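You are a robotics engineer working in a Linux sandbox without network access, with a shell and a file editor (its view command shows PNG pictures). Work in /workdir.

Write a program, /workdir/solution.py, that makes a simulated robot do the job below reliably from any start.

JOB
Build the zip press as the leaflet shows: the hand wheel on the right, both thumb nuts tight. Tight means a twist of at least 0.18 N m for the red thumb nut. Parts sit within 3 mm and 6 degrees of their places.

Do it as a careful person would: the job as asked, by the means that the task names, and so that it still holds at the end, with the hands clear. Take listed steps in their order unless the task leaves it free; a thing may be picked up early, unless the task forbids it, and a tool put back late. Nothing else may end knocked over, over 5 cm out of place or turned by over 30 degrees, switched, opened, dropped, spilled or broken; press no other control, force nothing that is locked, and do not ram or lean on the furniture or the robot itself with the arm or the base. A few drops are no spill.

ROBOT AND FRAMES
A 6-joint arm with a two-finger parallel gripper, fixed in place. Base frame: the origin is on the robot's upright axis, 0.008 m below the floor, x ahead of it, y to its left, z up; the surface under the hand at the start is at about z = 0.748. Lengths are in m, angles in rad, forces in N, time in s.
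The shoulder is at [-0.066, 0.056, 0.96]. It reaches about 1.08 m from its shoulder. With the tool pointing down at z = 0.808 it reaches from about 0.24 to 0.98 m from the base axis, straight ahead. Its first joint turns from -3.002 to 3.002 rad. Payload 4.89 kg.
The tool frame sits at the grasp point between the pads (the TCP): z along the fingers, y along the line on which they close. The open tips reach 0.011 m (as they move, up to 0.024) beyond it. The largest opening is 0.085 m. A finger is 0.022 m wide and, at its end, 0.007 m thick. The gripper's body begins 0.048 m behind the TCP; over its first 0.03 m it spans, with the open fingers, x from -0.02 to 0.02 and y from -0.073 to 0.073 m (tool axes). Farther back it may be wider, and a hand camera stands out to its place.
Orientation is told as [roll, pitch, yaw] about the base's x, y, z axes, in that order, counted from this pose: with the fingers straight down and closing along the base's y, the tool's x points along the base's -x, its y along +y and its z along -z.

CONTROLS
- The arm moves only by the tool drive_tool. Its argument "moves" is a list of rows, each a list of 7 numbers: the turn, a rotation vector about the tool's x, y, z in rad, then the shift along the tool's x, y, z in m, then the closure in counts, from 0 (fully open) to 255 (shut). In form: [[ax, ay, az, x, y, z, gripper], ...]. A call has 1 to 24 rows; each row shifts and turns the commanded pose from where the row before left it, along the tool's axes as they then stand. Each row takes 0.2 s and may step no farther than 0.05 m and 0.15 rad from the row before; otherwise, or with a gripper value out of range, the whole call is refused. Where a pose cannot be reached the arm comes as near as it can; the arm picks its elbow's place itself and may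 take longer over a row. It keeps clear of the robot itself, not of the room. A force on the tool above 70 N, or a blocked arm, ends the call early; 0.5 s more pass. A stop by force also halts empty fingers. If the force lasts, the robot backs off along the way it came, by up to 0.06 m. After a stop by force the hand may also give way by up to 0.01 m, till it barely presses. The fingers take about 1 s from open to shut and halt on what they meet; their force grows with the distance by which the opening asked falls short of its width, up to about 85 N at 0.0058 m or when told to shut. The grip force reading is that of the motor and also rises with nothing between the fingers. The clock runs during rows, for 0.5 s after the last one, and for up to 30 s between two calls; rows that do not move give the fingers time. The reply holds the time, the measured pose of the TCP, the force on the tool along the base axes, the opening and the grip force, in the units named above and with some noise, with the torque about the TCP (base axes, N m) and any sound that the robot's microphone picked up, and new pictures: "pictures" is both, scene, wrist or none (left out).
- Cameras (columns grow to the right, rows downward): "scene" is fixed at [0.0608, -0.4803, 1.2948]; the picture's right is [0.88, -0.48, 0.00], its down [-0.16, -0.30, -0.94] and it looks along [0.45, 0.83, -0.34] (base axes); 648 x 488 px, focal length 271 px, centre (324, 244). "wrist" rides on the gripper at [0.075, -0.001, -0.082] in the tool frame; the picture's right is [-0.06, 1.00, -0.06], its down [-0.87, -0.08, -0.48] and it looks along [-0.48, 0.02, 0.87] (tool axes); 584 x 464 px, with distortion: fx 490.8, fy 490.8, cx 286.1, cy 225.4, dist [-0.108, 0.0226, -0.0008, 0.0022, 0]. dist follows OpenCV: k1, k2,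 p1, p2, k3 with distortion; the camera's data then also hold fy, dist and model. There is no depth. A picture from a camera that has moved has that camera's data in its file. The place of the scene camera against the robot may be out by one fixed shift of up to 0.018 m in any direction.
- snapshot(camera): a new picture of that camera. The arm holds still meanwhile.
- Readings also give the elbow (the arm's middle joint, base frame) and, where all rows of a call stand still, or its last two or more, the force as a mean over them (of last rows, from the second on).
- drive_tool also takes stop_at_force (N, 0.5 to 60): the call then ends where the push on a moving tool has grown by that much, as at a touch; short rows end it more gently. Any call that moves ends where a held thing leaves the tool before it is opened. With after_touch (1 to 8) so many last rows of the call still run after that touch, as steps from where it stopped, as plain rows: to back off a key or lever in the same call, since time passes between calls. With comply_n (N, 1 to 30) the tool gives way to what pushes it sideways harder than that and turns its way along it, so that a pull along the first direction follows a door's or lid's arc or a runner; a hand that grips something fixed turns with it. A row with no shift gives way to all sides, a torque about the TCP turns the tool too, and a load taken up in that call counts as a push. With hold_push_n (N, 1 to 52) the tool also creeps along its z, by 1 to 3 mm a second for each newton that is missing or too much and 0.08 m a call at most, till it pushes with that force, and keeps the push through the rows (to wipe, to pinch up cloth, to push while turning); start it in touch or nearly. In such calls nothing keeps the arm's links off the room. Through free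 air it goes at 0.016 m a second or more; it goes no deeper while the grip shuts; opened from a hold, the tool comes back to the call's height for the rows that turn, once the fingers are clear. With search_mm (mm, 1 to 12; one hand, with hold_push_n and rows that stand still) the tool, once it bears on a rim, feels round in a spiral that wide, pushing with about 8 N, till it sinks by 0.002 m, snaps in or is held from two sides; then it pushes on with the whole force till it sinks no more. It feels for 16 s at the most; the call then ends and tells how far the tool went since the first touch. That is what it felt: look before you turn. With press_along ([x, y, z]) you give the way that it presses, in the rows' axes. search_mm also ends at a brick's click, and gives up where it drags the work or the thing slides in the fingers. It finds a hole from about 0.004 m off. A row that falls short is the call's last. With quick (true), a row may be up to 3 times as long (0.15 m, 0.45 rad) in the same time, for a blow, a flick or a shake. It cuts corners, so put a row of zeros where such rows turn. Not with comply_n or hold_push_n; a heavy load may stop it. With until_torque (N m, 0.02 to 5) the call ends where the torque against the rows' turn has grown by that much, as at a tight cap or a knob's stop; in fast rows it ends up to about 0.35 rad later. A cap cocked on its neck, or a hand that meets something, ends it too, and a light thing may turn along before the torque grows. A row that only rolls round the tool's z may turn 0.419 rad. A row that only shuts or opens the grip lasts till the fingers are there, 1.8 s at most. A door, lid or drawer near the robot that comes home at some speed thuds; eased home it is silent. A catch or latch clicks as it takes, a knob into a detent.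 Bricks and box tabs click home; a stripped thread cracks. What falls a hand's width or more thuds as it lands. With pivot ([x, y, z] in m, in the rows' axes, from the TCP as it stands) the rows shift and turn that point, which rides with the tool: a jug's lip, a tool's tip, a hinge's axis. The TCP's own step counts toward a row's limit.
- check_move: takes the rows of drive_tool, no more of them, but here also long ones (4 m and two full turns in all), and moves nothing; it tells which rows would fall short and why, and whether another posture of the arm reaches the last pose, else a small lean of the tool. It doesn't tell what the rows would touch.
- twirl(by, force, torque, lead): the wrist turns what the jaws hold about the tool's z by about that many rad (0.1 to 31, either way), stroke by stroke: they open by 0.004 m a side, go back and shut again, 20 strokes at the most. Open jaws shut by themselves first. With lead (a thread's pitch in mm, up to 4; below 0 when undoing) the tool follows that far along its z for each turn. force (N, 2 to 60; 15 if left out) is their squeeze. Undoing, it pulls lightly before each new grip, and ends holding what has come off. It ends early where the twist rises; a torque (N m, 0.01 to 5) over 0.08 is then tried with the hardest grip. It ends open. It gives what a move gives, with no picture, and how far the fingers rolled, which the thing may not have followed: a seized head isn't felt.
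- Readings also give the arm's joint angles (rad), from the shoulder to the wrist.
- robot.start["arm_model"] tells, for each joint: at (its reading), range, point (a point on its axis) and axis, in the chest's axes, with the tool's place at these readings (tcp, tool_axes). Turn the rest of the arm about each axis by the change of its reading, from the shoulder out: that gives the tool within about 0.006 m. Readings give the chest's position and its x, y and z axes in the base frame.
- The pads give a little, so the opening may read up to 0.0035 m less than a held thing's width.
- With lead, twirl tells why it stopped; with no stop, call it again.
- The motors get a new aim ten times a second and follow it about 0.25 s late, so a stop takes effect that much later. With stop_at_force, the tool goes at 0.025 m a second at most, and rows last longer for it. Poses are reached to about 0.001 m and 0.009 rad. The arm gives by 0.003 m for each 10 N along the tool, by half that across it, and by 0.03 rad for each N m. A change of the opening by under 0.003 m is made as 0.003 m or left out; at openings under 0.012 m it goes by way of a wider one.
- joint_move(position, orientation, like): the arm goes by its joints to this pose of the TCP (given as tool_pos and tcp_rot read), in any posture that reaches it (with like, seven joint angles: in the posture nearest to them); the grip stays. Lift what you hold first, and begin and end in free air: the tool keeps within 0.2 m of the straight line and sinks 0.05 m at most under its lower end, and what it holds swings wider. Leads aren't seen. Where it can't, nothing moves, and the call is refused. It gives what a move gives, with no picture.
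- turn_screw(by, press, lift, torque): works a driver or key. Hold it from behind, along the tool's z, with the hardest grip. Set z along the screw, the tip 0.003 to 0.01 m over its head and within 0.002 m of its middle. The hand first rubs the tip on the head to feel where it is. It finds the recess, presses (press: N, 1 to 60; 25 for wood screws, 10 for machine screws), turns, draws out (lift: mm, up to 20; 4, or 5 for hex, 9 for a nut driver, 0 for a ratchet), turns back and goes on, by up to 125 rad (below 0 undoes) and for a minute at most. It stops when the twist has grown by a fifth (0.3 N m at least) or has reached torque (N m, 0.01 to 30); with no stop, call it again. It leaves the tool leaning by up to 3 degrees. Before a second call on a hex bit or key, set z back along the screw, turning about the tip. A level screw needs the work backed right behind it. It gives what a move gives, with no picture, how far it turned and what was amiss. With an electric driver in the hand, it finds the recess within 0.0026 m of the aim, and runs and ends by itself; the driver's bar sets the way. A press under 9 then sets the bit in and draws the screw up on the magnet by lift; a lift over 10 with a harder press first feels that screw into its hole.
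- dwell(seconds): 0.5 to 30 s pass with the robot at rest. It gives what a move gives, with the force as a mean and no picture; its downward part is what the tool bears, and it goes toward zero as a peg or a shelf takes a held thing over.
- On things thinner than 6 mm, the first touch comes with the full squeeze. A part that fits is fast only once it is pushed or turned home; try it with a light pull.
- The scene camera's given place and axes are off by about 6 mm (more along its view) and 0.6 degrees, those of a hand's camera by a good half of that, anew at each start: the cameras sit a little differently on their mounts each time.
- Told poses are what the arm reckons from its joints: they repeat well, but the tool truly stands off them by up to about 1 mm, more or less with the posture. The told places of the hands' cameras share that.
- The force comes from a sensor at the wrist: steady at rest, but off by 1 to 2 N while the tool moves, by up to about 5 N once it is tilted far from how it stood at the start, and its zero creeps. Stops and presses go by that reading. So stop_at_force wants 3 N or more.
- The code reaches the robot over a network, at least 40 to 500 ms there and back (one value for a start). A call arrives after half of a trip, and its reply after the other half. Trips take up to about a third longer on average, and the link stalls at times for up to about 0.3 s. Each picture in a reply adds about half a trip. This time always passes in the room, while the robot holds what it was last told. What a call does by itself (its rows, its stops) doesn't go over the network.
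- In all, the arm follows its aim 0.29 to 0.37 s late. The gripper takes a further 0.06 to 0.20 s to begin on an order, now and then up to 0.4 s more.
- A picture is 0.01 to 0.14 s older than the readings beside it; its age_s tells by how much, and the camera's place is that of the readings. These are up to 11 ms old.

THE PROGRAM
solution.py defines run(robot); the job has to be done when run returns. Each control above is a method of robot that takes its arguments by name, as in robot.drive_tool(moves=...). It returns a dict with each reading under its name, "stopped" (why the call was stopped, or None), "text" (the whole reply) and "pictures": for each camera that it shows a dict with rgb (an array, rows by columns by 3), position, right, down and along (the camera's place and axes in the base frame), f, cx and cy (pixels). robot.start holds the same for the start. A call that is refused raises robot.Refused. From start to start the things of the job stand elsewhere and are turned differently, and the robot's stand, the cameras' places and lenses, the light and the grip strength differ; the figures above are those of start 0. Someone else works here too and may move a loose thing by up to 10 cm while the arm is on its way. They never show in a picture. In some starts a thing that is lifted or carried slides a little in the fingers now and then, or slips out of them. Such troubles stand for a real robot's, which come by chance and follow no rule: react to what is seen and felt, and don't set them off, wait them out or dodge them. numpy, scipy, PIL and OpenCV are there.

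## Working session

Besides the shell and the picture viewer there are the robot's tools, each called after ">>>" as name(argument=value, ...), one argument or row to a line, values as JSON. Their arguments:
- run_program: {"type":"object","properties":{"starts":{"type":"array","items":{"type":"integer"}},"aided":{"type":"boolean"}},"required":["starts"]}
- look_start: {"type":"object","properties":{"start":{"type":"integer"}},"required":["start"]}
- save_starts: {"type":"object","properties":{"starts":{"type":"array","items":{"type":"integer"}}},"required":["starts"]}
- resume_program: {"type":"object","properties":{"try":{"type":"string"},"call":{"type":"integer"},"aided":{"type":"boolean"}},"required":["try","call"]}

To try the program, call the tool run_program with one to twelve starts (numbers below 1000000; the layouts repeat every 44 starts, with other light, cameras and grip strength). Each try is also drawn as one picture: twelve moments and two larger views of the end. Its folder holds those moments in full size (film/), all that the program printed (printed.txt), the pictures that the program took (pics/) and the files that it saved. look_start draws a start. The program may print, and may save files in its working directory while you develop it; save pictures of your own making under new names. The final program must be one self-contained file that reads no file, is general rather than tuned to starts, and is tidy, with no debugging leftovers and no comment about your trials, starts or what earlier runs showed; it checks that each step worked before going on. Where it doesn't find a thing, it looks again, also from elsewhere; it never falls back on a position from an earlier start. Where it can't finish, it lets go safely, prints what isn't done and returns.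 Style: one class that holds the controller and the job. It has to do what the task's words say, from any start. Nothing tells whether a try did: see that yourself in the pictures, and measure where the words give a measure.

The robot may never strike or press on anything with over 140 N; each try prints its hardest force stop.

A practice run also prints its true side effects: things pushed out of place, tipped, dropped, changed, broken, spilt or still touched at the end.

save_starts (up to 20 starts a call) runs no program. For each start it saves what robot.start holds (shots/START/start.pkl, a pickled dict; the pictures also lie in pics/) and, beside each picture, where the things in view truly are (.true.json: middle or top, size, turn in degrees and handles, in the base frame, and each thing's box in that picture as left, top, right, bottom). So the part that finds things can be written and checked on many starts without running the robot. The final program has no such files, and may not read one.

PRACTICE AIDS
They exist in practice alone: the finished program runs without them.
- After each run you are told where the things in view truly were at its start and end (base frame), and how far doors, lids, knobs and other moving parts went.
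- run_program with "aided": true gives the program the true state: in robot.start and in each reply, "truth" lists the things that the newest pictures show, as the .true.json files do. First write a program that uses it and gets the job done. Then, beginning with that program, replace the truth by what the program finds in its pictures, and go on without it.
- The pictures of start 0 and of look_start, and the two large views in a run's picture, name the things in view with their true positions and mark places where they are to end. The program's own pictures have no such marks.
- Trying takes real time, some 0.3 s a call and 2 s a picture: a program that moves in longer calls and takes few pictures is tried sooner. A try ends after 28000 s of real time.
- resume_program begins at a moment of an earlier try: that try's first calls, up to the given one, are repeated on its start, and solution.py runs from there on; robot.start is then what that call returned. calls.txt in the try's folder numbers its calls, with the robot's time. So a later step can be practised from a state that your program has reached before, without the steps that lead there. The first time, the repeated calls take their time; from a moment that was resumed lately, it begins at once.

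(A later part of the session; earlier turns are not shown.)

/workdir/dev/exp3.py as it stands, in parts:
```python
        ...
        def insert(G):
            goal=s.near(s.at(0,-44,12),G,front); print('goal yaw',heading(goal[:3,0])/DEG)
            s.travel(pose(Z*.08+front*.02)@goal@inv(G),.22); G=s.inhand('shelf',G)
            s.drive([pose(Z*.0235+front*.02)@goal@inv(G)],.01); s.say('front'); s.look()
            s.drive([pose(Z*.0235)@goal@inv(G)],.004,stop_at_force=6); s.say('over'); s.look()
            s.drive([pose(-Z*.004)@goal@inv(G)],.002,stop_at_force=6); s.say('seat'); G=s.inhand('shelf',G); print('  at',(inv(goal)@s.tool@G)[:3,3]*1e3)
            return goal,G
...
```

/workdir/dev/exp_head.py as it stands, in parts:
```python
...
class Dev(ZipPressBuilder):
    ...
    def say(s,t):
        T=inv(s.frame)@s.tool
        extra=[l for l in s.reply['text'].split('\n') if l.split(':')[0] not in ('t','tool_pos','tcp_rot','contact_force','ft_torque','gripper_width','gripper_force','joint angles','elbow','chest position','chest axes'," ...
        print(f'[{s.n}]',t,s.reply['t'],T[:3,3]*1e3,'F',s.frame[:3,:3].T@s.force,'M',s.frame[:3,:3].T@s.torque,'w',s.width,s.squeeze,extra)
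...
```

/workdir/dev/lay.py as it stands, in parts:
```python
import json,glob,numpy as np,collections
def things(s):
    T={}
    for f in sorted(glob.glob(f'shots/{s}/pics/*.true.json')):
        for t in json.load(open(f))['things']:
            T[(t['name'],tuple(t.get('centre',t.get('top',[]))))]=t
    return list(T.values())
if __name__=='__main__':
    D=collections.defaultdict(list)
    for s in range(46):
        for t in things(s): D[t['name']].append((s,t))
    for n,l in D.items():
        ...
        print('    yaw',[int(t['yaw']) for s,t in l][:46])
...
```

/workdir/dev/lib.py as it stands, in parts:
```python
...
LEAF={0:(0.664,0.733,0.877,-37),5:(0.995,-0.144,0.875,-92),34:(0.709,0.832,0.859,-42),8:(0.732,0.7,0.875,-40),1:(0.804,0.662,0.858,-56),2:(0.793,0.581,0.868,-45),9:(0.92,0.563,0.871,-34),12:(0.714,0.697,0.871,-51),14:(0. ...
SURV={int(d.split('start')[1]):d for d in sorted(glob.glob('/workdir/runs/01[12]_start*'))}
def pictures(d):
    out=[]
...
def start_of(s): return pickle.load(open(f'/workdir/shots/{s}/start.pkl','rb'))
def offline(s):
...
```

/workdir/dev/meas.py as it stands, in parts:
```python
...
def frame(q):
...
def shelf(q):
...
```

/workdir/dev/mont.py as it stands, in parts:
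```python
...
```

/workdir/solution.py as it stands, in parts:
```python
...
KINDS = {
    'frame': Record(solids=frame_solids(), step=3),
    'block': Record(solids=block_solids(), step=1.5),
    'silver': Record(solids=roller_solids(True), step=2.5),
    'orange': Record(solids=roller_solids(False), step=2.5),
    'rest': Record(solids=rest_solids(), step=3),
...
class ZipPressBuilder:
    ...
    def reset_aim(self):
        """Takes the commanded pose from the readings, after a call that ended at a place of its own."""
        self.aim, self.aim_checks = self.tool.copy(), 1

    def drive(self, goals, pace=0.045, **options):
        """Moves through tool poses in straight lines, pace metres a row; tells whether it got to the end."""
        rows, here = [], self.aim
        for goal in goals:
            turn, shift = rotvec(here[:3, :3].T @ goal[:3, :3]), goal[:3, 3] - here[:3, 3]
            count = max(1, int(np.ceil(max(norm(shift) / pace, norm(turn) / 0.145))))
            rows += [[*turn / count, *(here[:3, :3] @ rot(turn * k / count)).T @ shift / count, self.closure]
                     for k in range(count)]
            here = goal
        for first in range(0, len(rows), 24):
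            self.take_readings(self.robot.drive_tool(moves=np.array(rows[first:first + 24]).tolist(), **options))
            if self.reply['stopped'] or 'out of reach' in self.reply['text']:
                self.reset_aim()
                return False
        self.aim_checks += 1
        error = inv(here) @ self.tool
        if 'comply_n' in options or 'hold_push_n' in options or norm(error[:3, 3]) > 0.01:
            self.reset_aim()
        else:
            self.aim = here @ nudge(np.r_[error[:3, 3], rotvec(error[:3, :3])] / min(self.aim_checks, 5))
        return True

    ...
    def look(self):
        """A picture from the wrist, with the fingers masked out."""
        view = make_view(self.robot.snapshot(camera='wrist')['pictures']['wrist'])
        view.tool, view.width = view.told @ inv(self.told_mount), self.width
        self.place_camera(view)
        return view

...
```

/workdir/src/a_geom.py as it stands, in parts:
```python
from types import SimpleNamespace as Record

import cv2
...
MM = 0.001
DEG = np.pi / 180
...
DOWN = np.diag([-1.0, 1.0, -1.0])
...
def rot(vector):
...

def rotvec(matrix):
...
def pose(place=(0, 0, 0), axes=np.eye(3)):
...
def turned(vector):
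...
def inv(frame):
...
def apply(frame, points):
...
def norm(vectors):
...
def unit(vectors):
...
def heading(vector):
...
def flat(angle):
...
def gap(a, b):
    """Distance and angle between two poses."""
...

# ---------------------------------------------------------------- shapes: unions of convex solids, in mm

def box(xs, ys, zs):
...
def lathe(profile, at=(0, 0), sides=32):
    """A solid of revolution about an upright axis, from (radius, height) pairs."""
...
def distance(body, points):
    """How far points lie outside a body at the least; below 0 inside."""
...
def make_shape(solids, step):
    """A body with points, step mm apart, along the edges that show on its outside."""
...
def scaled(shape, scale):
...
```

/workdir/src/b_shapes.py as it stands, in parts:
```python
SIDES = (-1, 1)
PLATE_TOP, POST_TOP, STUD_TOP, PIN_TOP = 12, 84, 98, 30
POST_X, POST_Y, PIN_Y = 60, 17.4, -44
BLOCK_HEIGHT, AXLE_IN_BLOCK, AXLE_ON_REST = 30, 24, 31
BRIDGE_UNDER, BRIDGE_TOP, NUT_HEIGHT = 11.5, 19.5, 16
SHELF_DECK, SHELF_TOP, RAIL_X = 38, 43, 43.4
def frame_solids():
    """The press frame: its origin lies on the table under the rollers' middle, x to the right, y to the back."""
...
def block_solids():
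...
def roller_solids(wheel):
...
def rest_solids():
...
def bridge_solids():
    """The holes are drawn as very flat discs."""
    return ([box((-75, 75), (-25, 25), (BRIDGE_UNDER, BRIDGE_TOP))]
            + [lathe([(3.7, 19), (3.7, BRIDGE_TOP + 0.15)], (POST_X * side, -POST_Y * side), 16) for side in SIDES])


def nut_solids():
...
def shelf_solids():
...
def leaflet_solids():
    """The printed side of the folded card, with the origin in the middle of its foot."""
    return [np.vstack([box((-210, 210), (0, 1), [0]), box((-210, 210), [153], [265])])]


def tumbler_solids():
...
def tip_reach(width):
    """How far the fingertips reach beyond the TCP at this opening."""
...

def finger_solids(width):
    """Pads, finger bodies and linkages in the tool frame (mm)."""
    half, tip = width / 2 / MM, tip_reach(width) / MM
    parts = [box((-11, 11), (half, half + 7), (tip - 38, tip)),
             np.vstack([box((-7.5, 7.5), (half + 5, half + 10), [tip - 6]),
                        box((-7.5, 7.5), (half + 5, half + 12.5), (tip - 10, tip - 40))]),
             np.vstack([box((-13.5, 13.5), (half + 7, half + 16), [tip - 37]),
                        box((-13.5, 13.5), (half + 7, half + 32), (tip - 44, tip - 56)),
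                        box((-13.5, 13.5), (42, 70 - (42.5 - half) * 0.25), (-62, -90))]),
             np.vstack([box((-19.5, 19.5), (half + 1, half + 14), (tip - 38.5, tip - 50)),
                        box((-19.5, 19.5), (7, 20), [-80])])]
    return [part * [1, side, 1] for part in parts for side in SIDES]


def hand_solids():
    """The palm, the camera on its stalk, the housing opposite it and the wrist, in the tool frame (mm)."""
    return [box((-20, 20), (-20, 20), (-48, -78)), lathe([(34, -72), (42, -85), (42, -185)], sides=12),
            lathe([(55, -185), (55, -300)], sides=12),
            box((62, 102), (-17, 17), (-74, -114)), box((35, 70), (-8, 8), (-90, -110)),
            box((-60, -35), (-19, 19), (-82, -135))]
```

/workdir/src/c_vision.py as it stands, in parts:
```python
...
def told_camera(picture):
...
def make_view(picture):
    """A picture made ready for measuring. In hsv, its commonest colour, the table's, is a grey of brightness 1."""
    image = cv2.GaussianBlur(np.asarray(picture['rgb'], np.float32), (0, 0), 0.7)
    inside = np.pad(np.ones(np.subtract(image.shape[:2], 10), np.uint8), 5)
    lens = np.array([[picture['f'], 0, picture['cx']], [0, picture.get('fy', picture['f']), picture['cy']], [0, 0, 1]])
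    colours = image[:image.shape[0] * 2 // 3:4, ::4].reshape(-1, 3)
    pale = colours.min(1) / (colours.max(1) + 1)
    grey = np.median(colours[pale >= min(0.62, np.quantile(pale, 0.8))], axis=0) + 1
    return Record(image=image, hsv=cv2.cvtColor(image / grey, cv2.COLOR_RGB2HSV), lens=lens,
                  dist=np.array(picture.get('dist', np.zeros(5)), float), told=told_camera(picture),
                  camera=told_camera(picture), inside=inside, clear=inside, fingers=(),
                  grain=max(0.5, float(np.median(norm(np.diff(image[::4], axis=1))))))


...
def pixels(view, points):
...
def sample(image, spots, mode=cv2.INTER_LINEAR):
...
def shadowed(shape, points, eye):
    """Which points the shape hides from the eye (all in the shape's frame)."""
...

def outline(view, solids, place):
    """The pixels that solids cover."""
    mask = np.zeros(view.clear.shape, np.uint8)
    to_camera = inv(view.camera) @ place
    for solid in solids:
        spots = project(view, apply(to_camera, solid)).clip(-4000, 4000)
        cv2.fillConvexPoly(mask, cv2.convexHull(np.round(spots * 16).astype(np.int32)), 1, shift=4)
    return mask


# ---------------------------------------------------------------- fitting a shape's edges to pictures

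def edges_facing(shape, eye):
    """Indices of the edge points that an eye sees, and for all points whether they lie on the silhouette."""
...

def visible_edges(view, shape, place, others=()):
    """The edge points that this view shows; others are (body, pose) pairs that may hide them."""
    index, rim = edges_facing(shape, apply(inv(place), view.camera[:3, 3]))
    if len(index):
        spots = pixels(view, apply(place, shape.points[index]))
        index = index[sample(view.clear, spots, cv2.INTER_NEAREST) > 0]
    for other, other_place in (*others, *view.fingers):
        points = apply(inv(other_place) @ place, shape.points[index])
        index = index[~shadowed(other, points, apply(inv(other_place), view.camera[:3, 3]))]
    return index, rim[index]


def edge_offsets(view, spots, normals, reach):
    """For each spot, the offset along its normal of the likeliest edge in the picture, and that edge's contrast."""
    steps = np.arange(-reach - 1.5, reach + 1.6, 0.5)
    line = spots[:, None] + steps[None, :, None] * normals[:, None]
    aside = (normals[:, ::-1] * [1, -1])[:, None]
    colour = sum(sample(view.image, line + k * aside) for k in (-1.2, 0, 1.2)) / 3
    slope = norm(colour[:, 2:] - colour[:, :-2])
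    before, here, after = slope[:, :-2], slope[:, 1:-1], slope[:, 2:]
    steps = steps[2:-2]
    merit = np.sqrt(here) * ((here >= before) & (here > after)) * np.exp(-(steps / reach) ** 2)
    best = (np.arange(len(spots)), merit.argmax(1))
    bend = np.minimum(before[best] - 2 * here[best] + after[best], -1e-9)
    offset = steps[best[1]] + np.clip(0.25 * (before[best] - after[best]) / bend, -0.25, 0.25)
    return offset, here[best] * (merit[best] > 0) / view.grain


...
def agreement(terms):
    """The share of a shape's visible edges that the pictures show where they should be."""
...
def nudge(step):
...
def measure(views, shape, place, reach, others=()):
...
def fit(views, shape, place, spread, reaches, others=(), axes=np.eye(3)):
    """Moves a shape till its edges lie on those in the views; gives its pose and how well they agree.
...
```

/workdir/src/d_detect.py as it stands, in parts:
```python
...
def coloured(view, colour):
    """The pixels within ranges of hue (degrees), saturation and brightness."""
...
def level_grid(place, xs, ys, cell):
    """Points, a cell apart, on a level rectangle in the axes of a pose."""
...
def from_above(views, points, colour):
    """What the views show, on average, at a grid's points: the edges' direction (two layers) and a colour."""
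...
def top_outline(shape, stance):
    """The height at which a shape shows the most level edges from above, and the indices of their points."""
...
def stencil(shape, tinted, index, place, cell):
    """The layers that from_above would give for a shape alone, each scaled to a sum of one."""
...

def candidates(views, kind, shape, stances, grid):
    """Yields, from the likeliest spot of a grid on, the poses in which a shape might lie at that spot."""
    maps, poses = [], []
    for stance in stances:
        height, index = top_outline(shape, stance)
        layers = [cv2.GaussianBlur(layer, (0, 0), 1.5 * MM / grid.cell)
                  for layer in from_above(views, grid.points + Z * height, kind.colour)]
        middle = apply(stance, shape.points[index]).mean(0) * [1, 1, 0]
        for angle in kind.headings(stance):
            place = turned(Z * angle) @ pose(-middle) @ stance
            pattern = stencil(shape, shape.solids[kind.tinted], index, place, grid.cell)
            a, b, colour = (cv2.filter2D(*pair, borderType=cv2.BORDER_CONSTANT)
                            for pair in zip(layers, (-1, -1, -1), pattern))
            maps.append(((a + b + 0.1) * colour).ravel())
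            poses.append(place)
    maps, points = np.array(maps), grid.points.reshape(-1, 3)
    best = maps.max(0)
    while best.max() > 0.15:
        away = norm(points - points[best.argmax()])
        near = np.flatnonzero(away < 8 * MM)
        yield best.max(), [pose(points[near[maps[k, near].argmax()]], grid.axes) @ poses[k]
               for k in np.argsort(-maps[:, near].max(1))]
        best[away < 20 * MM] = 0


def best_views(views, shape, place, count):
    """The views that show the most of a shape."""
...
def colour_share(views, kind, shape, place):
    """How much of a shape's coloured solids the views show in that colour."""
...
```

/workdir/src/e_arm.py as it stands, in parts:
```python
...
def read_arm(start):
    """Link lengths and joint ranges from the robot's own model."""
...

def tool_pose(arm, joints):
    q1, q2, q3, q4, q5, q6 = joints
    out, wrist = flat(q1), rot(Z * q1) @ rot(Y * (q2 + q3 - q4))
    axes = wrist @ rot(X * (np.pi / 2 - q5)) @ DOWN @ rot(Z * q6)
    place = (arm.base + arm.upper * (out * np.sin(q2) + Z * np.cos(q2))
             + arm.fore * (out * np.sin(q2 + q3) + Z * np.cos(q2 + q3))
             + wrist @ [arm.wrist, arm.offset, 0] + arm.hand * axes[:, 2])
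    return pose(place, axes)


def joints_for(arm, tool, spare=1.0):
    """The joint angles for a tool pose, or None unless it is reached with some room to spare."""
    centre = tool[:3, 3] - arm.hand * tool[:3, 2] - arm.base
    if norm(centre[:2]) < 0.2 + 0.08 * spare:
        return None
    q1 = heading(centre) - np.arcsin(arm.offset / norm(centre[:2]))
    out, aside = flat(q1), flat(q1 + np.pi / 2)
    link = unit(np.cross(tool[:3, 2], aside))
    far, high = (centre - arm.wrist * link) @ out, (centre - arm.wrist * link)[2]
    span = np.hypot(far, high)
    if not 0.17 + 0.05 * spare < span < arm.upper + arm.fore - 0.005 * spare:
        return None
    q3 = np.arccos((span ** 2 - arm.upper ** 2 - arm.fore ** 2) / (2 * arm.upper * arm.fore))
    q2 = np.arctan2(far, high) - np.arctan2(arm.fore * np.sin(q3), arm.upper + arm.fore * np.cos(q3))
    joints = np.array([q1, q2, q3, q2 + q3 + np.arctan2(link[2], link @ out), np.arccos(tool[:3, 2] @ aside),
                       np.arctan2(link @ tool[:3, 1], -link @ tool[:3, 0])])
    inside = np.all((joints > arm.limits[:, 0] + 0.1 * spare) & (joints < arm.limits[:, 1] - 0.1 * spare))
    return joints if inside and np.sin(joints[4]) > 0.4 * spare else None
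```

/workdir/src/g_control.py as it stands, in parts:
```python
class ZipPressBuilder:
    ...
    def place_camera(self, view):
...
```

```bash
cd /workdir; cp /tmp/e.py dev/t_frame.py; cat > dev/t_surv.py <<'E'
import sys; sys.path.insert(0,'dev')
from lib import *
import time
C=pickle.load(open('dev/cal.pkl','rb'))
NAME=dict(block='blue',silver='silver',orange='orange',bridge='yellow',nut='red',shelf='white',tumbler='tumbler')
for s in (map(int,sys.argv[1:]) if sys.argv[1:] else sorted(SURV)):
    b,V=offline(s); b.frame,b.scale,b.mount_error=C[s]; V=V[:13]; T=things(s)
    for v in V: b.place_camera(v)
    t=time.time(); line=f'{s}: '
    g=level_grid(b.frame,(-.4,.45),(.1,.42),.003); R=[]
    for n,(sco,c) in zip(range(3),candidates(V,KINDS['leaflet'],b.shapes['leaflet'],[np.eye(4)],g)):
        for k in (.93,.97,1.01,1.05,1.09):
            sh=scaled(b.shapes['leaflet'],k); W=best_views(V,sh,c[0],4)
            R.append((*fit(W,sh,c[0],[.03,.01,0,0,0,.05],[16,8,4,2],axes=c[0][:3,:3]),k,sco,n))
    P,a,k,sco,n=max(R,key=lambda r:r[1]); line+=f'leaf {sco:.2f} {n} a{a:.2f} k{k} '
    if s in LEAF: line+=str((apply(inv(P),LEAF[s][:3])*1e3-np.array([0,96,132.5])*k).round())
    for v in V: v.clear=v.clear&(1-outline(v,scaled(b.shapes['leaflet'],k).solids,P))
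    g=level_grid(b.frame,(-.62,.62),(-.38,.42),.002)
    for name,cnt in (('block',4),('nut',2),('orange',1),('silver',1),('bridge',1),('shelf',1),('tumbler',1)):
        sh=scaled(b.shapes[name],b.scale if name!='tumbler' else 1); K=KINDS[name]; line+=f'\n   {name}'
        st=pose(Z*.031*b.scale) if name in('orange','silver') else np.eye(4)
        for n,(sco,c) in zip(range(cnt+2),candidates(V,K,sh,[st],g)):
            W=best_views(V,sh,c[0],2)
            P,a=max((fit(W,sh,p,[.005,.005,0,0,0,.2*(len(c)>1)],[5,3,2]) for p in c[:4]),key=lambda r:r[1])
            mid=apply(P,[.014*b.scale*(name=='silver'),0,0])
            e=[(norm(mid[:2]-t_['centre'][:2])*1e3,(heading(P[:3,0])/DEG-t_['yaw']+90)%180-90) for t_ in T if t_['name'].startswith(NAME[name])]; e=min(e) if e else (999,0)
            line+=f' | {sco:.2f} {a:.2f} {colour_share(W,K,sh,P):.2f} '+(f'OK{e[0]:.0f}' + (f'/{e[1]:.0f}' if len(c)>1 else '') if e[0]<8 else f'x{e[0]:.0f}')
    print(line,round(time.time()-t,1))
E
(python3 dev/t_surv.py 0 1 2 5 > /tmp/o1 &  python3 dev/t_surv.py 7 8 17 20 > /tmp/o2; wait); cat /tmp/o1 /tmp/o2
```

```text
0: leaf 0.98 0 a0.74 k0.97 [ 4. -1.  1.]
   block | 0.51 0.81 0.96 OK1/-0 | 0.49 0.79 0.95 OK1/0 | 0.45 0.74 0.92 OK1/-1 | 0.39 0.76 0.93 OK1/0 | 0.24 0.28 0.43 x16 | 0.16 0.34 0.55 x12
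   nut | 0.79 0.82 0.88 OK1 | 0.75 0.84 0.88 OK1 | 0.24 0.18 0.98 x163 | 0.21 0.21 0.96 x218
   orange | 0.71 0.77 0.99 OK1/-1 | 0.42 0.56 0.87 x11 | 0.42 0.51 0.87 x15
   silver | 0.65 0.70 0.85 OK1/-0 | 0.41 0.31 0.87 x13 | 0.39 0.27 0.86 x14
   bridge | 0.84 0.80 0.97 OK1/-0 | 0.52 0.61 0.91 x11 | 0.47 0.55 0.87 x16
   shelf | 0.77 0.60 1.00 OK1/-0 | 0.43 0.29 0.99 x31 | 0.40 0.41 1.00 x11
   tumbler | 0.89 0.65 1.00 OK2 | 0.41 0.14 1.00 x616 | 0.30 0.10 1.00 x591 11.3
1: leaf 0.94 1 a0.85 k0.97 [-1. -4. -1.]
   block | 0.45 0.76 0.86 OK1/0 | 0.44 0.83 0.91 OK1/-0 | 0.41 0.77 0.89 OK1/0 | 0.39 0.79 0.86 OK1/0 | 0.21 0.34 0.41 x16 | 0.20 0.33 0.40 x17
   nut | 0.71 0.89 0.81 x155 | 0.68 0.85 0.82 OK2 | 0.22 0.25 0.99 x124 | 0.21 0.23 0.99 x150
   orange | 0.66 0.74 0.96 OK1/-1 | 0.42 0.53 0.86 x14 | 0.40 0.54 0.82 x15
   silver | 0.65 0.78 0.96 OK1/0 | 0.46 0.34 0.88 x12 | 0.44 0.17 0.97 x262
   bridge | 0.82 0.95 0.88 OK0/0 | 0.47 0.64 0.81 x11 | 0.47 0.68 0.83 x13
   shelf | 0.82 0.76 1.00 OK1/-0 | 0.36 0.13 0.97 x212 | 0.35 0.29 0.99 x14
   tumbler | 0.91 0.74 0.99 OK1 | 0.33 0.15 0.98 x775 | 0.32 0.17 0.99 x747 11.0
2: leaf 0.95 0 a0.77 k0.97 [-8. -6. -6.]
   block | 0.44 0.74 0.93 OK1/0 | 0.43 0.81 0.87 OK0/-0 | 0.42 0.73 0.84 OK1/0 | 0.39 0.76 0.88 OK1/-0
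   nut | 0.70 0.79 0.80 OK0 | 0.67 0.80 0.80 OK1
   orange | 0.67 0.81 0.98 OK1/0 | 0.42 0.60 0.89 x10 | 0.39 0.60 0.83 x17
   silver | 0.66 0.75 0.96 OK0/-0 | 0.41 0.31 0.93 x12 | 0.38 0.37 0.94 x12
   bridge | 0.83 0.81 0.97 OK1/0 | 0.46 0.54 0.89 x13 | 0.44 0.56 0.90 x11
   shelf | 0.79 0.63 1.00 OK4/0 | 0.48 0.27 0.96 x577 | 0.39 0.22 1.00 x13
   tumbler | 0.94 0.64 1.00 x999 | 0.33 0.17 1.00 x999 | 0.28 0.08 1.00 x999 11.9
5: leaf 0.97 2 a0.74 k0.97 [-5. -1.  0.]
   block | 0.43 0.69 0.89 OK1/0 | 0.38 0.75 0.75 OK0/-1 | 0.37 0.72 0.81 OK0/0 | 0.35 0.80 0.83 OK0/-0
   nut | 0.67 0.81 0.82 OK0 | 0.67 0.83 0.80 OK0 | 0.20 0.17 1.00 x97 | 0.18 0.24 0.88 x72
   orange | 0.66 0.77 0.96 OK1/-0 | 0.39 0.50 0.81 x16 | 0.39 0.51 0.85 x15
   silver | 0.61 0.71 0.95 OK0/0 | 0.42 0.27 0.95 x13 | 0.39 0.08 0.98 x467
   bridge | 0.81 0.83 0.94 OK0/0 | 0.46 0.63 0.88 x11 | 0.44 0.55 0.86 x12
   shelf | 0.78 0.82 1.00 OK1/0 | 0.39 0.27 1.00 x26 | 0.39 0.22 1.00 x26
   tumbler | 0.33 0.17 1.00 x999 | 0.33 0.13 1.00 x999 | 0.27 0.06 1.00 x999 12.1
7: leaf 0.96 1 a0.78 k0.93 
   block | 0.46 0.79 0.94 OK1/0 | 0.45 0.74 0.89 OK1/-1 | 0.44 0.78 0.88 OK1/-1 | 0.43 0.82 0.91 OK1/-0 | 0.20 0.31 0.48 x15 | 0.16 0.30 0.42 x21
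   nut | 0.74 0.82 0.84 OK1 | 0.71 0.79 0.82 OK1 | 0.21 0.22 0.98 x80 | 0.21 0.14 0.99 x120
   orange | 0.68 0.79 0.97 OK1/0 | 0.41 0.57 0.87 x13 | 0.41 0.55 0.83 x16
   silver | 0.67 0.82 0.96 OK1/-0 | 0.40 0.34 0.81 x13 | 0.38 0.16 0.99 x516
   bridge | 0.86 0.91 0.97 OK1/-0 | 0.51 0.66 0.91 x13 | 0.49 0.66 0.90 x11
   shelf | 0.77 0.69 1.00 OK1/-0 | 0.41 0.27 0.99 x26 | 0.39 0.26 0.98 x26
   tumbler | 0.91 0.70 0.99 OK1 | 0.34 0.20 1.00 x627 | 0.34 0.24 1.00 x350 11.6
8: leaf 1.05 0 a0.83 k1.05 [-4.  0.  3.]
   block | 0.41 0.70 0.87 OK0/0 | 0.38 0.68 0.83 OK1/1 | 0.38 0.70 0.88 OK0/1 | 0.37 0.67 0.82 OK0/-0 | 0.22 0.26 0.39 x15 | 0.18 0.29 0.47 x15
   nut | 0.72 0.80 0.86 OK0 | 0.65 0.78 0.80 OK0 | 0.20 0.23 0.96 x173 | 0.19 0.18 0.97 x137
   orange | 0.71 0.74 0.97 OK1/0 | 0.46 0.30 0.94 x641 | 0.46 0.28 0.89 x677
   silver | 0.63 0.71 0.96 OK0/-0 | 0.40 0.37 0.83 x311 | 0.39 0.29 0.80 x14
   bridge | 0.83 0.77 0.95 OK1/0 | 0.50 0.56 0.89 x11 | 0.49 0.53 0.88 x12
   shelf | 0.81 0.76 1.00 OK1/1 | 0.43 0.28 0.99 x376 | 0.40 0.15 1.00 x26
   tumbler | 0.89 0.53 0.99 x999 | 0.35 0.08 1.00 x999 | 0.32 0.13 1.00 x999 11.7
17: leaf 1.01 2 a0.74 k1.05 [-12.  -3.  -2.]
   block | 0.50 0.78 0.92 OK1/-0 | 0.48 0.74 0.91 OK0/-0 | 0.46 0.74 0.89 OK1/0 | 0.44 0.78 0.91 OK0/0 | 0.16 0.34 0.58 x12
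   nut | 0.72 0.79 0.89 OK0 | 0.57 0.79 0.89 x289 | 0.20 0.28 0.97 x184 | 0.19 0.20 0.98 x130
   orange | 0.67 0.72 0.98 OK1/-0 | 0.40 0.48 0.86 x15 | 0.40 0.47 0.85 x14
   silver | 0.64 0.78 0.92 OK0/0 | 0.41 0.22 0.90 x18 | 0.38 0.31 0.84 x14
   bridge | 0.78 0.77 0.95 OK0/1 | 0.46 0.47 0.88 x12 | 0.43 0.45 0.86 x13
   shelf | 0.83 0.85 1.00 OK0/-0 | 0.41 0.42 0.98 x17 | 0.38 0.49 1.00 x9
   tumbler | 0.91 0.57 1.00 OK1 | 0.33 0.13 1.00 x654 | 0.32 0.10 1.00 x635 12.2
20: leaf 0.98 1 a0.78 k0.93 [-2.  2.  5.]
   block | 0.44 0.72 0.89 OK1/-0 | 0.42 0.80 0.92 OK0/0 | 0.40 0.80 0.91 OK1/-0 | 0.40 0.75 0.88 OK1/-0 | 0.16 0.35 0.52 x16
   nut | 0.71 0.86 0.84 OK1 | 0.71 0.82 0.84 OK1 | 0.24 0.19 0.99 x207 | 0.23 0.23 0.98 x187
   orange | 0.67 0.81 0.94 OK0/0 | 0.40 0.55 0.83 x13 | 0.39 0.54 0.85 x11
   silver | 0.66 0.80 0.96 OK1/-0 | 0.43 0.16 0.77 x359 | 0.40 0.18 0.78 x347
   bridge | 0.80 0.82 0.94 OK0/-0 | 0.43 0.51 0.85 x17 | 0.42 0.53 0.88 x11
   shelf | 0.80 0.86 1.00 OK0/-0 | 0.43 0.28 0.95 x503 | 0.40 0.30 0.98 x24
   tumbler | 0.95 0.63 1.00 x999 | 0.30 0.16 1.00 x999 | 0.30 0.09 1.00 x999 12.1
```

```bash
cd /workdir
grep -i "twirl" runs/009_start10/log.txt | cut -c1-420; grep -c . runs/009_start10/calls.txt; grep -i twirl runs/009_start10/calls.txt | cut -c1-200; python3 - <<'E'
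import sys; sys.path.insert(0,'dev')
from lib import *
print(read_arm(start_of(0)))
print([ (round(start_of(s)['tool_pos'][2]-[t['foot_top_z'][0] for t in things(s) if 'block' in t['name']][0],3), round(heading(np.array(start_of(s)['tool_pos'])-[.06,0,0])/DEG),round(norm(np.array(start_of(s)['tool_pos'][:2])-[.06,0]).item(),2)) for s in range(44)])
E
```

```text
[31] twirl 288.3 [ 58.84 -17.54 123.8 ] F [ 0.4  -0.76 -0.3 ] M [ 0.12  0.05 -0.02] w 0.0376 0.1 ['mean force: [-0.29, -0.54, -0.15]', 'fingers rolled: 18.85', 'strokes: 7']
[33] twirl 357.0 [ 58.67 -16.98 122.3 ] F [ 0.76 -0.81 -0.3 ] M [0.11 0.11 0.  ] w 0.0376 0.0 ['mean force: [-0.39, -0.89, -0.55]', 'fingers rolled: 15.708', 'strokes: 6']
[35] twirl 394.7 [ 58.26 -17.29 122.2 ] F [ 0.69 -0.88 -0.3 ] M [0.14 0.09 0.  ] w 0.0373 0.0 ['mean force: [-0.26, -0.8, -0.15]', 'fingers rolled: 4.835', 'strokes: 4', 'stopped: the twist at the wrist rose to the torque asked for']
[52] twirl 485.3 [-58.54  17.15 123.3 ] F [ 1.41 -1.12  0.1 ] M [0.17 0.19 0.  ] w 0.0376 0.1 ['mean force: [0.01, -1.51, 0.06]', 'fingers rolled: 18.675', 'strokes: 7']
[54] twirl 552.4 [-58.17  16.96 121.6 ] F [ 0.27 -0.91  0.1 ] M [0.14 0.07 0.  ] w 0.0376 0.0 ['mean force: [-0.18, -0.92, -0.26]', 'fingers rolled: 15.708', 'strokes: 6']
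[56] twirl 590.4 [-58.25  17.16 121.2 ] F [ 0.74 -0.52 -0.6 ] M [0.08 0.1  0.  ] w 0.0376 0.0 ['mean force: [-0.2, -0.85, -0.71]', 'fingers rolled: 5.288', 'strokes: 4', 'stopped: the twist at the wrist rose to the torque asked for']
182
144 288.3 s twirl
146 357.0 s twirl
148 394.7 s twirl
165 485.3 s twirl
167 552.4 s twirl
169 590.4 s twirl
namespace(base=array([0.06, 0.  , 0.96]), upper=np.float64(0.4249956832733084), fore=np.float64(0.39204519765425055), offset=np.float64(0.13395874), wrist=np.float64(0.09997503000000003), hand=np.float64(0.24207673000000005), limits=array([[-2.967,  2.967],
       [-1.658,  1.955],
       [ 0.035,  2.862],
       [-1.152,  4.765],
       [-2.967,  2.967],
       [-3.054,  3.054]]))
[(0.307, 79, 0.61), (0.356, 61, 0.55), (0.331, 20, 0.55), (0.353, 76, 0.54), (0.356, -10, 0.5), (0.384, -52, 0.44), (0.313, 77, 0.45), (0.334, 69, 0.58), (0.328, 11, 0.5), (0.333, 23, 0.52), (0.305, 71, 0.43), (0.366, -6, 0.53), (0.331, 54, 0.58), (0.335, 2, 0.59), (0.385, 79, 0.5), (0.306, 46, 0.51), (0.322, -9, 0.38), (0.348, 23, 0.48), (0.295, 43, 0.56), (0.313, 61, 0.54), (0.293, -20, 0.49), (0.288, 45, 0.57), (0.311, 59, 0.55), (0.313, 66, 0.53), (0.306, 15, 0.5), (0.296, -3, 0.55), (0.286, 59, 0.51), (0.387, 44, 0.49), (0.309, 29, 0.43), (0.322, 72, 0.47), (0.309, 26, 0.41), (0.308, 79, 0.61), (0.34, 38, 0.44), (0.306, 64, 0.52), (0.329, 6, 0.5), (0.288, 1, 0.53), (0.386, 53, 0.47), (0.364, 43, 0.59), (0.315, 19, 0.52), (0.34, 22, 0.55), (0.293, 31, 0.53), (0.363, 65, 0.6), (0.316, 46, 0.6), (0.377, 67, 0.55)]
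```

```bash
cd /workdir && python3 - <<'E'
p='src/a_geom.py'; s=open(p).read()
s=s.replace('from types import SimpleNamespace as Record\n','''"""Builds the zip press: two blocks, the drive roller, two blocks, the rubber roller, the bridge, two nuts, the shelf.

The wrist camera is calibrated on the press frame, and every thing is found by fitting its edges to pictures. Each
grasp and path is checked against what was found. A part that can't go straight to its place, because it lies out of
easy reach, on its side or in the way, is first put down on a free spot.
"""
from functools import lru_cache
from itertools import islice, product
from types import SimpleNamespace as Record
''')
s=s.replace('''# ---------------------------------------------------------------- shapes: unions''','''def steps(a, b, pace):
    """Poses on the straight way from a to b, at most a pace and 0.145 rad apart; the last one is b."""
    turn, shift = rotvec(a[:3, :3].T @ b[:3, :3]), b[:3, 3] - a[:3, 3]
    count = max(1, int(np.ceil(max(norm(shift) / pace, norm(turn) / 0.145))))
    return [pose(shift * k / count) @ a @ turned(turn * k / count) for k in range(1, count + 1)]


def angle_between(a, b):
    return np.arccos(np.clip(unit(a) @ unit(b), -1, 1))


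# ---------------------------------------------------------------- shapes: unions''')
s+='''

def centre(shape, place):
    return apply(place, (shape.points.min(0) + shape.points.max(0)) / 2)


def lowest(shape, place):
    return (shape.points @ place[2, :3]).min() + place[2, 3]


def standing(shape, up):
    """The pose in which a shape stands at height 0 with a direction of its own pointing up."""
    axis = np.cross(up, Z)
    turn = turned(unit(axis if norm(axis) else X) * angle_between(np.array(up), Z))
    return pose(-Z * lowest(shape, turn)) @ turn


def room_between(a, a_place, b, b_place, enough):
    """The clearance between two shapes, or enough if it is more."""
    for shape, other, relative in ((a, b, inv(b_place) @ a_place), (b, a, inv(a_place) @ b_place)):
        points, corners = apply(relative, shape.points), np.vstack(other.solids)
        points = points[np.all((points > corners.min(0) - enough) & (points < corners.max(0) + enough), axis=1)]
        if len(points):
            enough = min(enough, distance(other, points).min())
    return enough
'''
open(p,'w').write(s)

p='src/b_shapes.py'; s=open(p).read()
s=s.replace('''    """The printed side of the folded card, with the origin in the middle of its foot."""
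    return [np.vstack([box((-210, 210), (0, 1), [0]), box((-210, 210), [153], [265])])]''','''    """The folded card, with the origin in the middle of its front foot."""
    return [np.vstack([box((-210, 210), (0, 150), [0]), box((-210, 210), [153], [265])])]''')
s=s.replace('''    return ([box((-75, 75), (-25, 25), (BRIDGE_UNDER, BRIDGE_TOP))]
            + [lathe([(3.7, 19), (3.7, BRIDGE_TOP + 0.15)], (POST_X * side, -POST_Y * side), 16) for side in SIDES])''','''    solids = [box((-75, 75), (-25, 25), (BRIDGE_UNDER, BRIDGE_TOP))]
    for side in SIDES:
        solids += [lathe([(3.7, 19), (3.7, BRIDGE_TOP + 0.15)], (POST_X * side, -POST_Y * side), 16),
                   box((54 * side, 66 * side), (-9, 9), (0, BRIDGE_UNDER))]
    return solids''')
s=s.replace('''def finger_solids(width):
    """Pads, finger bodies and linkages in the tool frame (mm)."""
    half, tip = width / 2 / MM, tip_reach(width) / MM''','''def fingers_at(width):
    return finger_shape(round(width / MM))


@lru_cache
def finger_shape(width):
    """Pads, finger bodies and linkages in the tool frame, for an opening in mm."""
    half, tip = width / 2, tip_reach(width * MM) / MM''').replace("return [part * [1, side, 1] for part in parts for side in SIDES]","return make_shape([part * [1, side, 1] for part in parts for side in SIDES], 4)")
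s=s.replace('''def hand_solids():
    """The palm, the camera on its stalk, the housing opposite it and the wrist, in the tool frame (mm)."""
    return [box((-20, 20), (-20, 20), (-48, -78)), lathe([(34, -72), (42, -85), (42, -185)], sides=12),
            lathe([(55, -185), (55, -300)], sides=12),
            box((62, 102), (-17, 17), (-74, -114)), box((35, 70), (-8, 8), (-90, -110)),
            box((-60, -35), (-19, 19), (-82, -135))]''','''@lru_cache
def hand_shape():
    """The palm, the wrist, the camera on its stalk and the housing opposite it, in the tool frame."""
    return make_shape([box((-20, 20), (-20, 20), (-48, -78)), lathe([(34, -72), (42, -85), (42, -185)], sides=12),
                       lathe([(55, -185), (55, -300)], sides=12), box((62, 102), (-17, 17), (-74, -114)),
                       box((35, 70), (-8, 8), (-90, -110)), box((-60, -35), (-19, 19), (-82, -135))], 12)''')
open(p,'w').write(s)

p='src/c_vision.py'; s=open(p).read()
a=s.index('def visible_edges'); b=s.index('def edge_offsets')
s=s[:a]+'''def visible_edges(view, shape, place, others=()):
    index, rim = edges_facing(shape, apply(inv(place), view.camera[:3, 3]))
    index = index[in_view(view, apply(place, shape.points[index]), others)]
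    return index, rim[index]


'''+s[b:]
s=s.replace('''def outline(view''','''def in_sight(eye, points, others):
    """Which points none of the others, (shape, pose) pairs, hides from the eye."""
    free = np.ones(len(points), bool)
    for shape, place in others:
        free[free] = ~shadowed(shape, apply(inv(place), points[free]), apply(inv(place), eye))
    return free


def in_view(view, points, others=()):
    free = in_sight(view.camera[:3, 3], points, others)
    if free.any():
        free &= sample(view.clear, pixels(view, points), cv2.INTER_NEAREST) > 0
    return free


def outline(view''').replace("clear=inside, fingers=(),","clear=inside,")
open(p,'w').write(s)

p='src/d_detect.py'; s=open(p).read()
a=s.index('def candidates')
s=s[:a]+'''def headings(kind, shape, stance):
    """The turns about the upright that are worth telling apart."""
    step = min(6 * MM / norm(shape.points - shape.points.mean(0)).max(), 15 * DEG)
    span = kind.span / (kind.turns if abs(stance[2, 2]) > 0.99 else 1)
    count = max(1, round(span / step))
    return (np.arange(count) - count // 2) * span / count


def candidates(views, kind, shape, stances, grid):
    """Yields, from the likeliest spot of a grid on, the poses in which a shape might lie at that spot."""
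    maps, poses, groups = [], [], []
    for stance in stances:
        height, index = top_outline(shape, stance)
        layers = [cv2.GaussianBlur(layer, (0, 0), 1.5 * MM / grid.cell)
                  for layer in from_above(views, grid.points + Z * height, kind.colour)]
        middle, first = apply(stance, shape.points[index]).mean(0) * [1, 1, 0], len(poses)
        for angle in headings(kind, shape, stance):
            poses.append(turned(Z * angle) @ pose(-middle) @ stance)
            patterns = stencil(shape, shape.solids[kind.tinted], index, poses[-1], grid.cell)
            a, b, colour = (cv2.filter2D(layer, -1, pattern, borderType=cv2.BORDER_CONSTANT)
                            for layer, pattern in zip(layers, patterns))
            maps.append(((a + b + 0.1) * colour).ravel())
        groups.append(np.arange(first, len(poses)))
    maps, points = np.array(maps), grid.points.reshape(-1, 3)
    best = maps.max(0)
    while best.max() > 0.18:
        away = norm(points - points[best.argmax()])
        near = np.flatnonzero(away < 8 * MM)
        chosen = [k for group in groups for k in group[np.argsort(-maps[np.ix_(group, near)].max(1))[:4]]]
        yield [pose(points[near[maps[k, near].argmax()]], grid.axes) @ poses[k] for k in chosen]
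        best[away < 20 * MM] = 0


def inner_points(solids, place):
    """A few points well inside each solid."""
    return apply(place, np.vstack([(solid[::len(solid) // 16 * 2 + 1] + solid.mean(0)) / 2 for solid in solids]))


def best_views(views, points, others, count):
    """The views that show points best."""
    merits = np.array([in_view(view, points, others).mean() ** 2 / norm(view.camera[:3, 3] - points[0])
                       for view in views])
    return [views[k] for k in np.argsort(-merits)[:count] if merits[k] > 0]


def colour_share(views, colour, points, others):
    """The share of points that the views show in a colour."""
    hits = [sample(coloured(view, colour), pixels(view, points), cv2.INTER_NEAREST)[in_view(view, points, others)]
            for view in views]
    return sum(map(np.sum, hits)) / max(sum(map(len, hits)), 1)


def coloured_areas(views, grid, colour, narrowest):
    """The grid points of each connected area of a colour, without what is narrower than so many metres."""
    mask = (from_above(views, grid.points, colour)[2] > 0.7).astype(np.uint8)
    size = round(narrowest / grid.cell / 2) * 2 + 1
    count, labels = cv2.connectedComponents(cv2.morphologyEx(mask, cv2.MORPH_OPEN, np.ones((size, size), np.uint8)))
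    return [grid.points[labels == k] for k in range(1, count)]
'''
open(p,'w').write(s)

p='src/e_arm.py'; s=open(p).read()
a=s.index('def tool_pose'); b=s.index('def joints_for')
s=s[:a]+'''def arm_at(arm, joints):
    """The tool's pose at these joint angles, and points along the forearm and the wrist."""
    q1, q2, q3, q4, q5, q6 = joints
    out, wrist = flat(q1), rot(Z * q1) @ rot(Y * (q2 + q3 - q4))
    axes = wrist @ rot(X * (np.pi / 2 - q5)) @ DOWN @ rot(Z * q6)
    elbow = arm.base + arm.upper * (out * np.sin(q2) + Z * np.cos(q2))
    first = elbow + arm.fore * (out * np.sin(q2 + q3) + Z * np.cos(q2 + q3))
    second = first + arm.offset * wrist[:, 1]
    return (pose(second + arm.wrist * wrist[:, 0] + arm.hand * axes[:, 2], axes),
            np.vstack([np.linspace(elbow, first, 9), np.linspace(first, second, 4)]))


'''+s[b:]
open(p,'w').write(s)
E
cat > src/f_kinds.py <<'E'


def closure_for(opening):
    return float(np.clip(round(255 * (1 - opening / FULL_OPENING)), 0, 255))


# ---------------------------------------------------------------- the things of the job

def make_kind(label, solids, step, colour, tinted=slice(None), turns=2, span=2 * np.pi, ups=(Z,), pinches=(),
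              tilt=0, lean=5):
    """What is known of a kind of thing.

    colour is that of its tinted solids. It looks the same so many turns round its z, and may be found turned within
    span. ups are its own directions that can point up as it lies. The hand may be tilted by tilt degrees as it fits
    the thing, and may lean sideways by lean degrees as it takes it.
    """
    return Record(label=label, solids=solids, step=step, colour=colour, tinted=tinted, turns=turns, span=span,
                  ups=ups, pinches=pinches, tilt=tilt * DEG, lean=lean)


def make_pinch(middle, axis, width, depths, cost=0.0):
    """A way to hold a thing: the jaws close along an axis on a width, their tips a depth beyond its middle (mm)."""
    return Record(middle=np.array(middle) * MM, axis=axis, width=width * MM, depths=np.array(depths) * MM, cost=cost)


ANY_HUE = (0, 360)
STRONG_COLOUR = (ANY_HUE, (0.3, 1), (0.15, 9))
ROLLER_PINCHES = [make_pinch((x, 0, 0), Y, 29.4, (9,), abs(x - 4) / 40) for x in (4, 25, -20)]
KINDS = {
    'frame': make_kind('press frame', frame_solids(), 3, ((100, 200), (0.2, 1), (0.1, 9)), turns=1),
    'leaflet': make_kind('leaflet', leaflet_solids(), 10, (ANY_HUE, (0, 1), (0, 9)), turns=1, span=60 * DEG),
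    'tumbler': make_kind('tumbler', tumbler_solids(), 4, (ANY_HUE, (0, 0.3), (0, 9)), turns=24),
    'rest': make_kind('roller rest', rest_solids(), 4, STRONG_COLOUR),
    'block': make_kind('bearing block', block_solids(), 1.5, ((195, 250), (0.3, 1), (0.1, 9)),
                       ups=(Z, X, Y, -Z), tilt=22,
                       pinches=[make_pinch((0, 0, 15), X, 20.8, (0, -4)),
                                make_pinch((0, 0, 15), Y, 29, (3, -1), 0.5)]),
    'silver': make_kind('drive roller', roller_solids(True), 2.5, (ANY_HUE, (0, 0.45), (0, 0.62)), slice(2, 3),
                        turns=1, ups=((7.3, 0, 137),), tilt=32, pinches=ROLLER_PINCHES),
    'orange': make_kind('rubber roller', roller_solids(False), 2.5, ((-5, 35), (0.42, 1), (0.35, 9)), slice(1),
                        tilt=32, pinches=ROLLER_PINCHES),
    'bridge': make_kind('bridge plate', bridge_solids(), 2.5, ((30, 65), (0.45, 1), (0.4, 9)), slice(1),
                        ups=(Z, -Z), tilt=32,
                        pinches=[make_pinch((x, 0, 15.5), Y, 50, (9,), abs(x) / 40) for x in (0, 18, 34, 55)]),
    'nut': make_kind('thumb nut', nut_solids(), 1.5, ((-25, 22), (0.42, 1), (0.2, 9)), slice(1), turns=24,
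                     ups=(Z, (6, 0, 5.5), X, -Z), tilt=3, pinches=[make_pinch((0, 0, 11), Y, 26, (7, 3, 0))]),
    'shelf': make_kind('feed shelf', shelf_solids(), 2.5, (ANY_HUE, (0, 0.27), (0.45, 9)), slice(1),
                       ups=(Z, (34, 0, 9), (0, 34, 5), -Z), tilt=8, lean=0,
                       pinches=[make_pinch((RAIL_X * side, -10, SHELF_TOP), X, 3.2, (4,)) for side in SIDES]
                       + [make_pinch((x, 0, 36), Y, 50, (9, 2), 1 + x / 40) for x in (0, 28)]
                       + [make_pinch((0, y, 12), X, 72, (6, 0), 2) for y in (0, 12)]),
}
PARTS = ('bridge', 'orange', 'silver', 'shelf', 'block', 'block', 'block', 'block', 'nut', 'nut')

FULL_OPENING = 0.085
TABLE_GUESS = 0.745
WORK_X, WORK_Y = (-0.62, 0.62), (-0.38, 0.44)
LINK_RADIUS = 0.07
APPROACH = 0.055
STEEPEST_TILT = 58 * DEG
E
cat > src/g_control.py <<'E'


class ZipPressBuilder:
    """Drives the robot and builds the press. A step that goes wrong raises RuntimeError and is tried anew."""

    def __init__(self, robot):
        self.robot = robot
        self.arm = read_arm(robot.start)
        self.take_readings(robot.start)
        self.aim, self.aim_checks = self.tool.copy(), 1
        self.closure = closure_for(self.width)
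        self.told_mount = inv(self.tool) @ told_camera(robot.start['pictures']['wrist'])
        self.mount_error = np.eye(4)
        self.shapes = {name: make_shape(kind.solids, kind.step) for name, kind in KINDS.items()}
        self.scale, self.frame, self.table = 1.0, None, TABLE_GUESS
        self.things, self.held, self.hold, self.bad_poses = [], None, None, []

    # ------------------------------------------------------------ what stands where

    def add_thing(self, name, place=None, shape=None, loose=False):
        thing = Record(name=name, kind=KINDS.get(name), shape=shape or self.shapes[name], place=place, last=place,
                       loose=loose, rest=None)
        self.things.append(thing)
        return thing

    def around(self, point, radius, *leave_out):
        """The things that come within a radius of a point."""
        return [thing for thing in self.things if thing.place is not None
                and not any(thing is other for other in leave_out)
                and norm(thing.shape.points[::9] - apply(inv(thing.place), point)).min() < radius]

    def screens(self, point, *leave_out):
        """The shapes and poses of the things that may hide a point."""
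        return [(thing.shape, thing.place) for thing in self.around(point, 0.12, *leave_out)]

    def room_for(self, shape, place, enough, *leave_out):
        """The clearance between a shape and all things, or enough if it is more."""
        reach = norm(np.ptp(shape.points, axis=0)) / 2 + enough + 0.03
        for thing in self.around(centre(shape, place), reach + 0.1, *leave_out):
            if -lowest(thing.shape, -thing.place) + enough > lowest(shape, place):
                enough = room_between(shape, place, thing.shape, thing.place, enough)
        return enough

    def room(self, tool, width, *leave_out, enough=0.01):
        """The fingers' clearance at a tool pose; below 0 also where the rest of the robot has none or can't reach."""
        joints = joints_for(self.arm, tool)
        if joints is None:
            return -1
        links = arm_at(self.arm, joints)[1]
        if min(lowest(fingers_at(width), tool) - 1.5 * MM, lowest(hand_shape(), tool) - 8 * MM,
               links[:, 2].min() - LINK_RADIUS) < self.table:
            return -1
        if self.frame is not None:
            x, y, _ = apply(inv(self.frame) @ tool, hand_shape().points).T
            if x.min() < WORK_X[0] or x.max() > WORK_X[1] or y.max() > WORK_Y[1]:
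                return -1
        for thing in self.around(links[-3], 0.3):
            if distance(thing.shape, apply(inv(thing.place), links)).min() < LINK_RADIUS:
                return -1
        return min(self.room_for(fingers_at(width), tool, enough, *leave_out),
                   self.room_for(hand_shape(), tool, enough + 5 * MM, *leave_out) - 5 * MM)

    # ------------------------------------------------------------ moving

    def take_readings(self, reply):
        self.tool = pose(reply['tool_pos'], Rotation.from_euler('xyz', reply['tcp_rot']).as_matrix() @ DOWN)
        self.width, self.reply = reply['gripper_width'], reply

    def reset_aim(self):
        """Takes the commanded pose from the readings, after a call that ended at a place of its own."""
        self.aim, self.aim_checks = self.tool.copy(), 1

    def drive(self, goals, pace, **options):
        """Moves through tool poses in straight lines, pace metres a row; tells whether it got to the end."""
        rows, here = [], self.aim
        for goal in goals:
            for there in steps(here, goal, pace):
                step, here = inv(here) @ there, there
                rows.append([*rotvec(step[:3, :3]), *step[:3, 3], self.closure])
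        for first in range(0, len(rows), 24):
            self.take_readings(self.robot.drive_tool(moves=np.array(rows[first:first + 24]).tolist(), **options))
            if self.reply['stopped'] or 'out of reach' in self.reply['text']:
                self.reset_aim()
                return False
        off, askew = gap(here, self.tool)
        if off > 0.01 or askew > 0.06:
            self.reset_aim()
            return False
        self.aim = here
        if not options:
            self.aim_checks += 1
            error = inv(here) @ self.tool
            self.aim = here @ nudge(np.r_[error[:3, 3], rotvec(error[:3, :3])] / min(self.aim_checks, 5))
        return True

    def move(self, goals, pace=0.045, **options):
        if not self.drive(goals, pace, **options):
            self.bad_poses.append(goals[-1])
            raise RuntimeError(f"a move ended early ({self.reply['stopped'] or 'it fell short'})")

    def set_jaws(self, opening):
        self.closure = closure_for(opening)
        self.take_readings(self.robot.drive_tool(moves=[[0, 0, 0, 0, 0, 0, self.closure]]))

    def raised(self, tool, height):
        """The nearest tool pose in reach that keeps the hand and its load at least so high over the table."""
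        bottom = min(lowest(fingers_at(0), tool), lowest(fingers_at(FULL_OPENING), tool), lowest(hand_shape(), tool),
                     lowest(self.held.shape, tool @ self.hold) if self.held else np.inf)
        inward = unit((self.arm.base - tool[:3, 3]) * [1, 1, 0])
        for shift in np.arange(0, 0.2, 0.005):
            lifted = pose(Z * max(self.table + height - bottom, 0) + inward * shift) @ tool
            if joints_for(self.arm, lifted) is not None:
                return lifted
        return pose(Z * max(self.table + height - bottom, 0)) @ tool

    def route(self, goal):
        """Tool poses that lead to a goal: up, over everything on the way, and down. None if there is no such way."""
        width = self.width if self.held else max(self.width, FULL_OPENING * (1 - self.closure / 255))

        def room(tool):
            load = self.room_for(self.held.shape, tool @ self.hold, 0.02) if self.held else 1
            return min(load, self.room(tool, width, enough=0.02))

        first_room, last_room = room(self.aim), room(goal)
        for height in (0.12, 0.17, 0.24, 0.33):
            ends = [self.raised(tool, height) for tool in (self.aim, goal)]
            first, last = (joints_for(self.arm, tool, 0) for tool in ends)
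            if first is None or last is None:
                continue
            count = int(max(gap(*ends)[0] / 0.036, np.abs(last - first).max() / 0.12)) + 2
            over = [self.raised(arm_at(self.arm, joints)[0], height) for joints in np.linspace(first, last, count)]
            legs = ((over[1:], 0.015), (steps(self.aim, ends[0], 0.02), min(first_room, 0.01) - MM),
                    (steps(ends[1], goal, 0.02), min(last_room, 0.01) - MM))
            if all(room(tool) > least for leg, least in legs for tool in leg):
                return over + [goal]
        return None

    def travel(self, goal):
        route = self.route(goal)
        if route is None:
            self.bad_poses.append(goal)
            raise RuntimeError('there is no free way for the hand')
        self.move(route)

    def distrust(self, *tools):
        """A cost for tool poses near those where something went wrong before."""
        gaps = [gap(tool, bad) for tool in tools for bad in self.bad_poses]
        return sum(off < 0.008 and askew < 0.1 for off, askew in gaps)

    # ------------------------------------------------------------ looking

    def look(self):
        """A picture from the wrist, with the fingers masked out."""
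        view = make_view(self.robot.snapshot(camera='wrist')['pictures']['wrist'])
        view.tool, view.width = view.told @ inv(self.told_mount), self.width
        self.place_camera(view)
        return view

    def place_camera(self, view):
        view.camera = view.told @ self.mount_error
        fingers = outline(view, fingers_at(view.width).solids, view.tool)
        view.clear = view.inside & (1 - cv2.dilate(fingers, np.ones((13, 13), np.uint8)))

    def look_at(self, points, away, dip, way=None, screens=()):
        """A picture of points from so far away, dipped and headed as nearly as may be as asked (default: outward)."""
        points = np.atleast_2d(points)
        target, options = points.mean(0), []
        way = heading(target - self.arm.base) if way is None else way
        for turn, slope in product(np.arange(-180, 180, 30) * DEG, np.arange(40, 91, 10) * DEG):
            along, right = flat(way + turn) * np.cos(slope) - Z * np.sin(slope), flat(way + turn + np.pi / 2)
            camera = pose(target - along * away, np.c_[right, np.cross(along, right), along])
            tool = camera @ inv(self.told_mount @ self.mount_error)
            if joints_for(self.arm, tool) is not None:
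                hidden = 1 - in_sight(camera[:3, 3], points, screens).mean()
                options.append((0.5 * abs(turn) + abs(slope - dip * DEG) + 4 * hidden + self.distrust(tool), tool))
        self.closure = 0
        for _, tool in sorted(options, key=lambda option: option[0]):
            if self.room(tool, FULL_OPENING, enough=0.03) > 0.025 and (route := self.route(tool)):
                self.move(route)
                return self.look()
        return None

    def resize(self, factor):
        self.scale *= factor
        for name in {'frame', 'rest', *PARTS}:
            self.shapes[name] = scaled(self.shapes[name], factor)

    def find_frame(self):
        """Looks down on the green patches that the scene camera shows, then all round, till the frame is seen."""
        kind, shape = KINDS['frame'], self.shapes['frame']
        foot = np.r_[self.arm.base[:2], self.table]
        scene = make_view(self.robot.snapshot(camera='scene')['pictures']['scene'])
        areas = coloured_areas([scene], level_grid(pose(foot + 0.015 * Z), (-1, 1), (-1, 1), 0.005), kind.colour, 0.02)
        areas.sort(key=lambda area: abs(np.log(len(area) * 0.005 ** 2 / 0.03)))
        spots = [area.mean(0) for area in areas if 0.3 < norm(area.mean(0) - foot) < 0.95][:3]
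        for spot in spots + [foot + 0.65 * flat(angle * DEG) for angle in (35, 0, 70, -30)]:
            view = self.look_at(spot, 0.5, 75)
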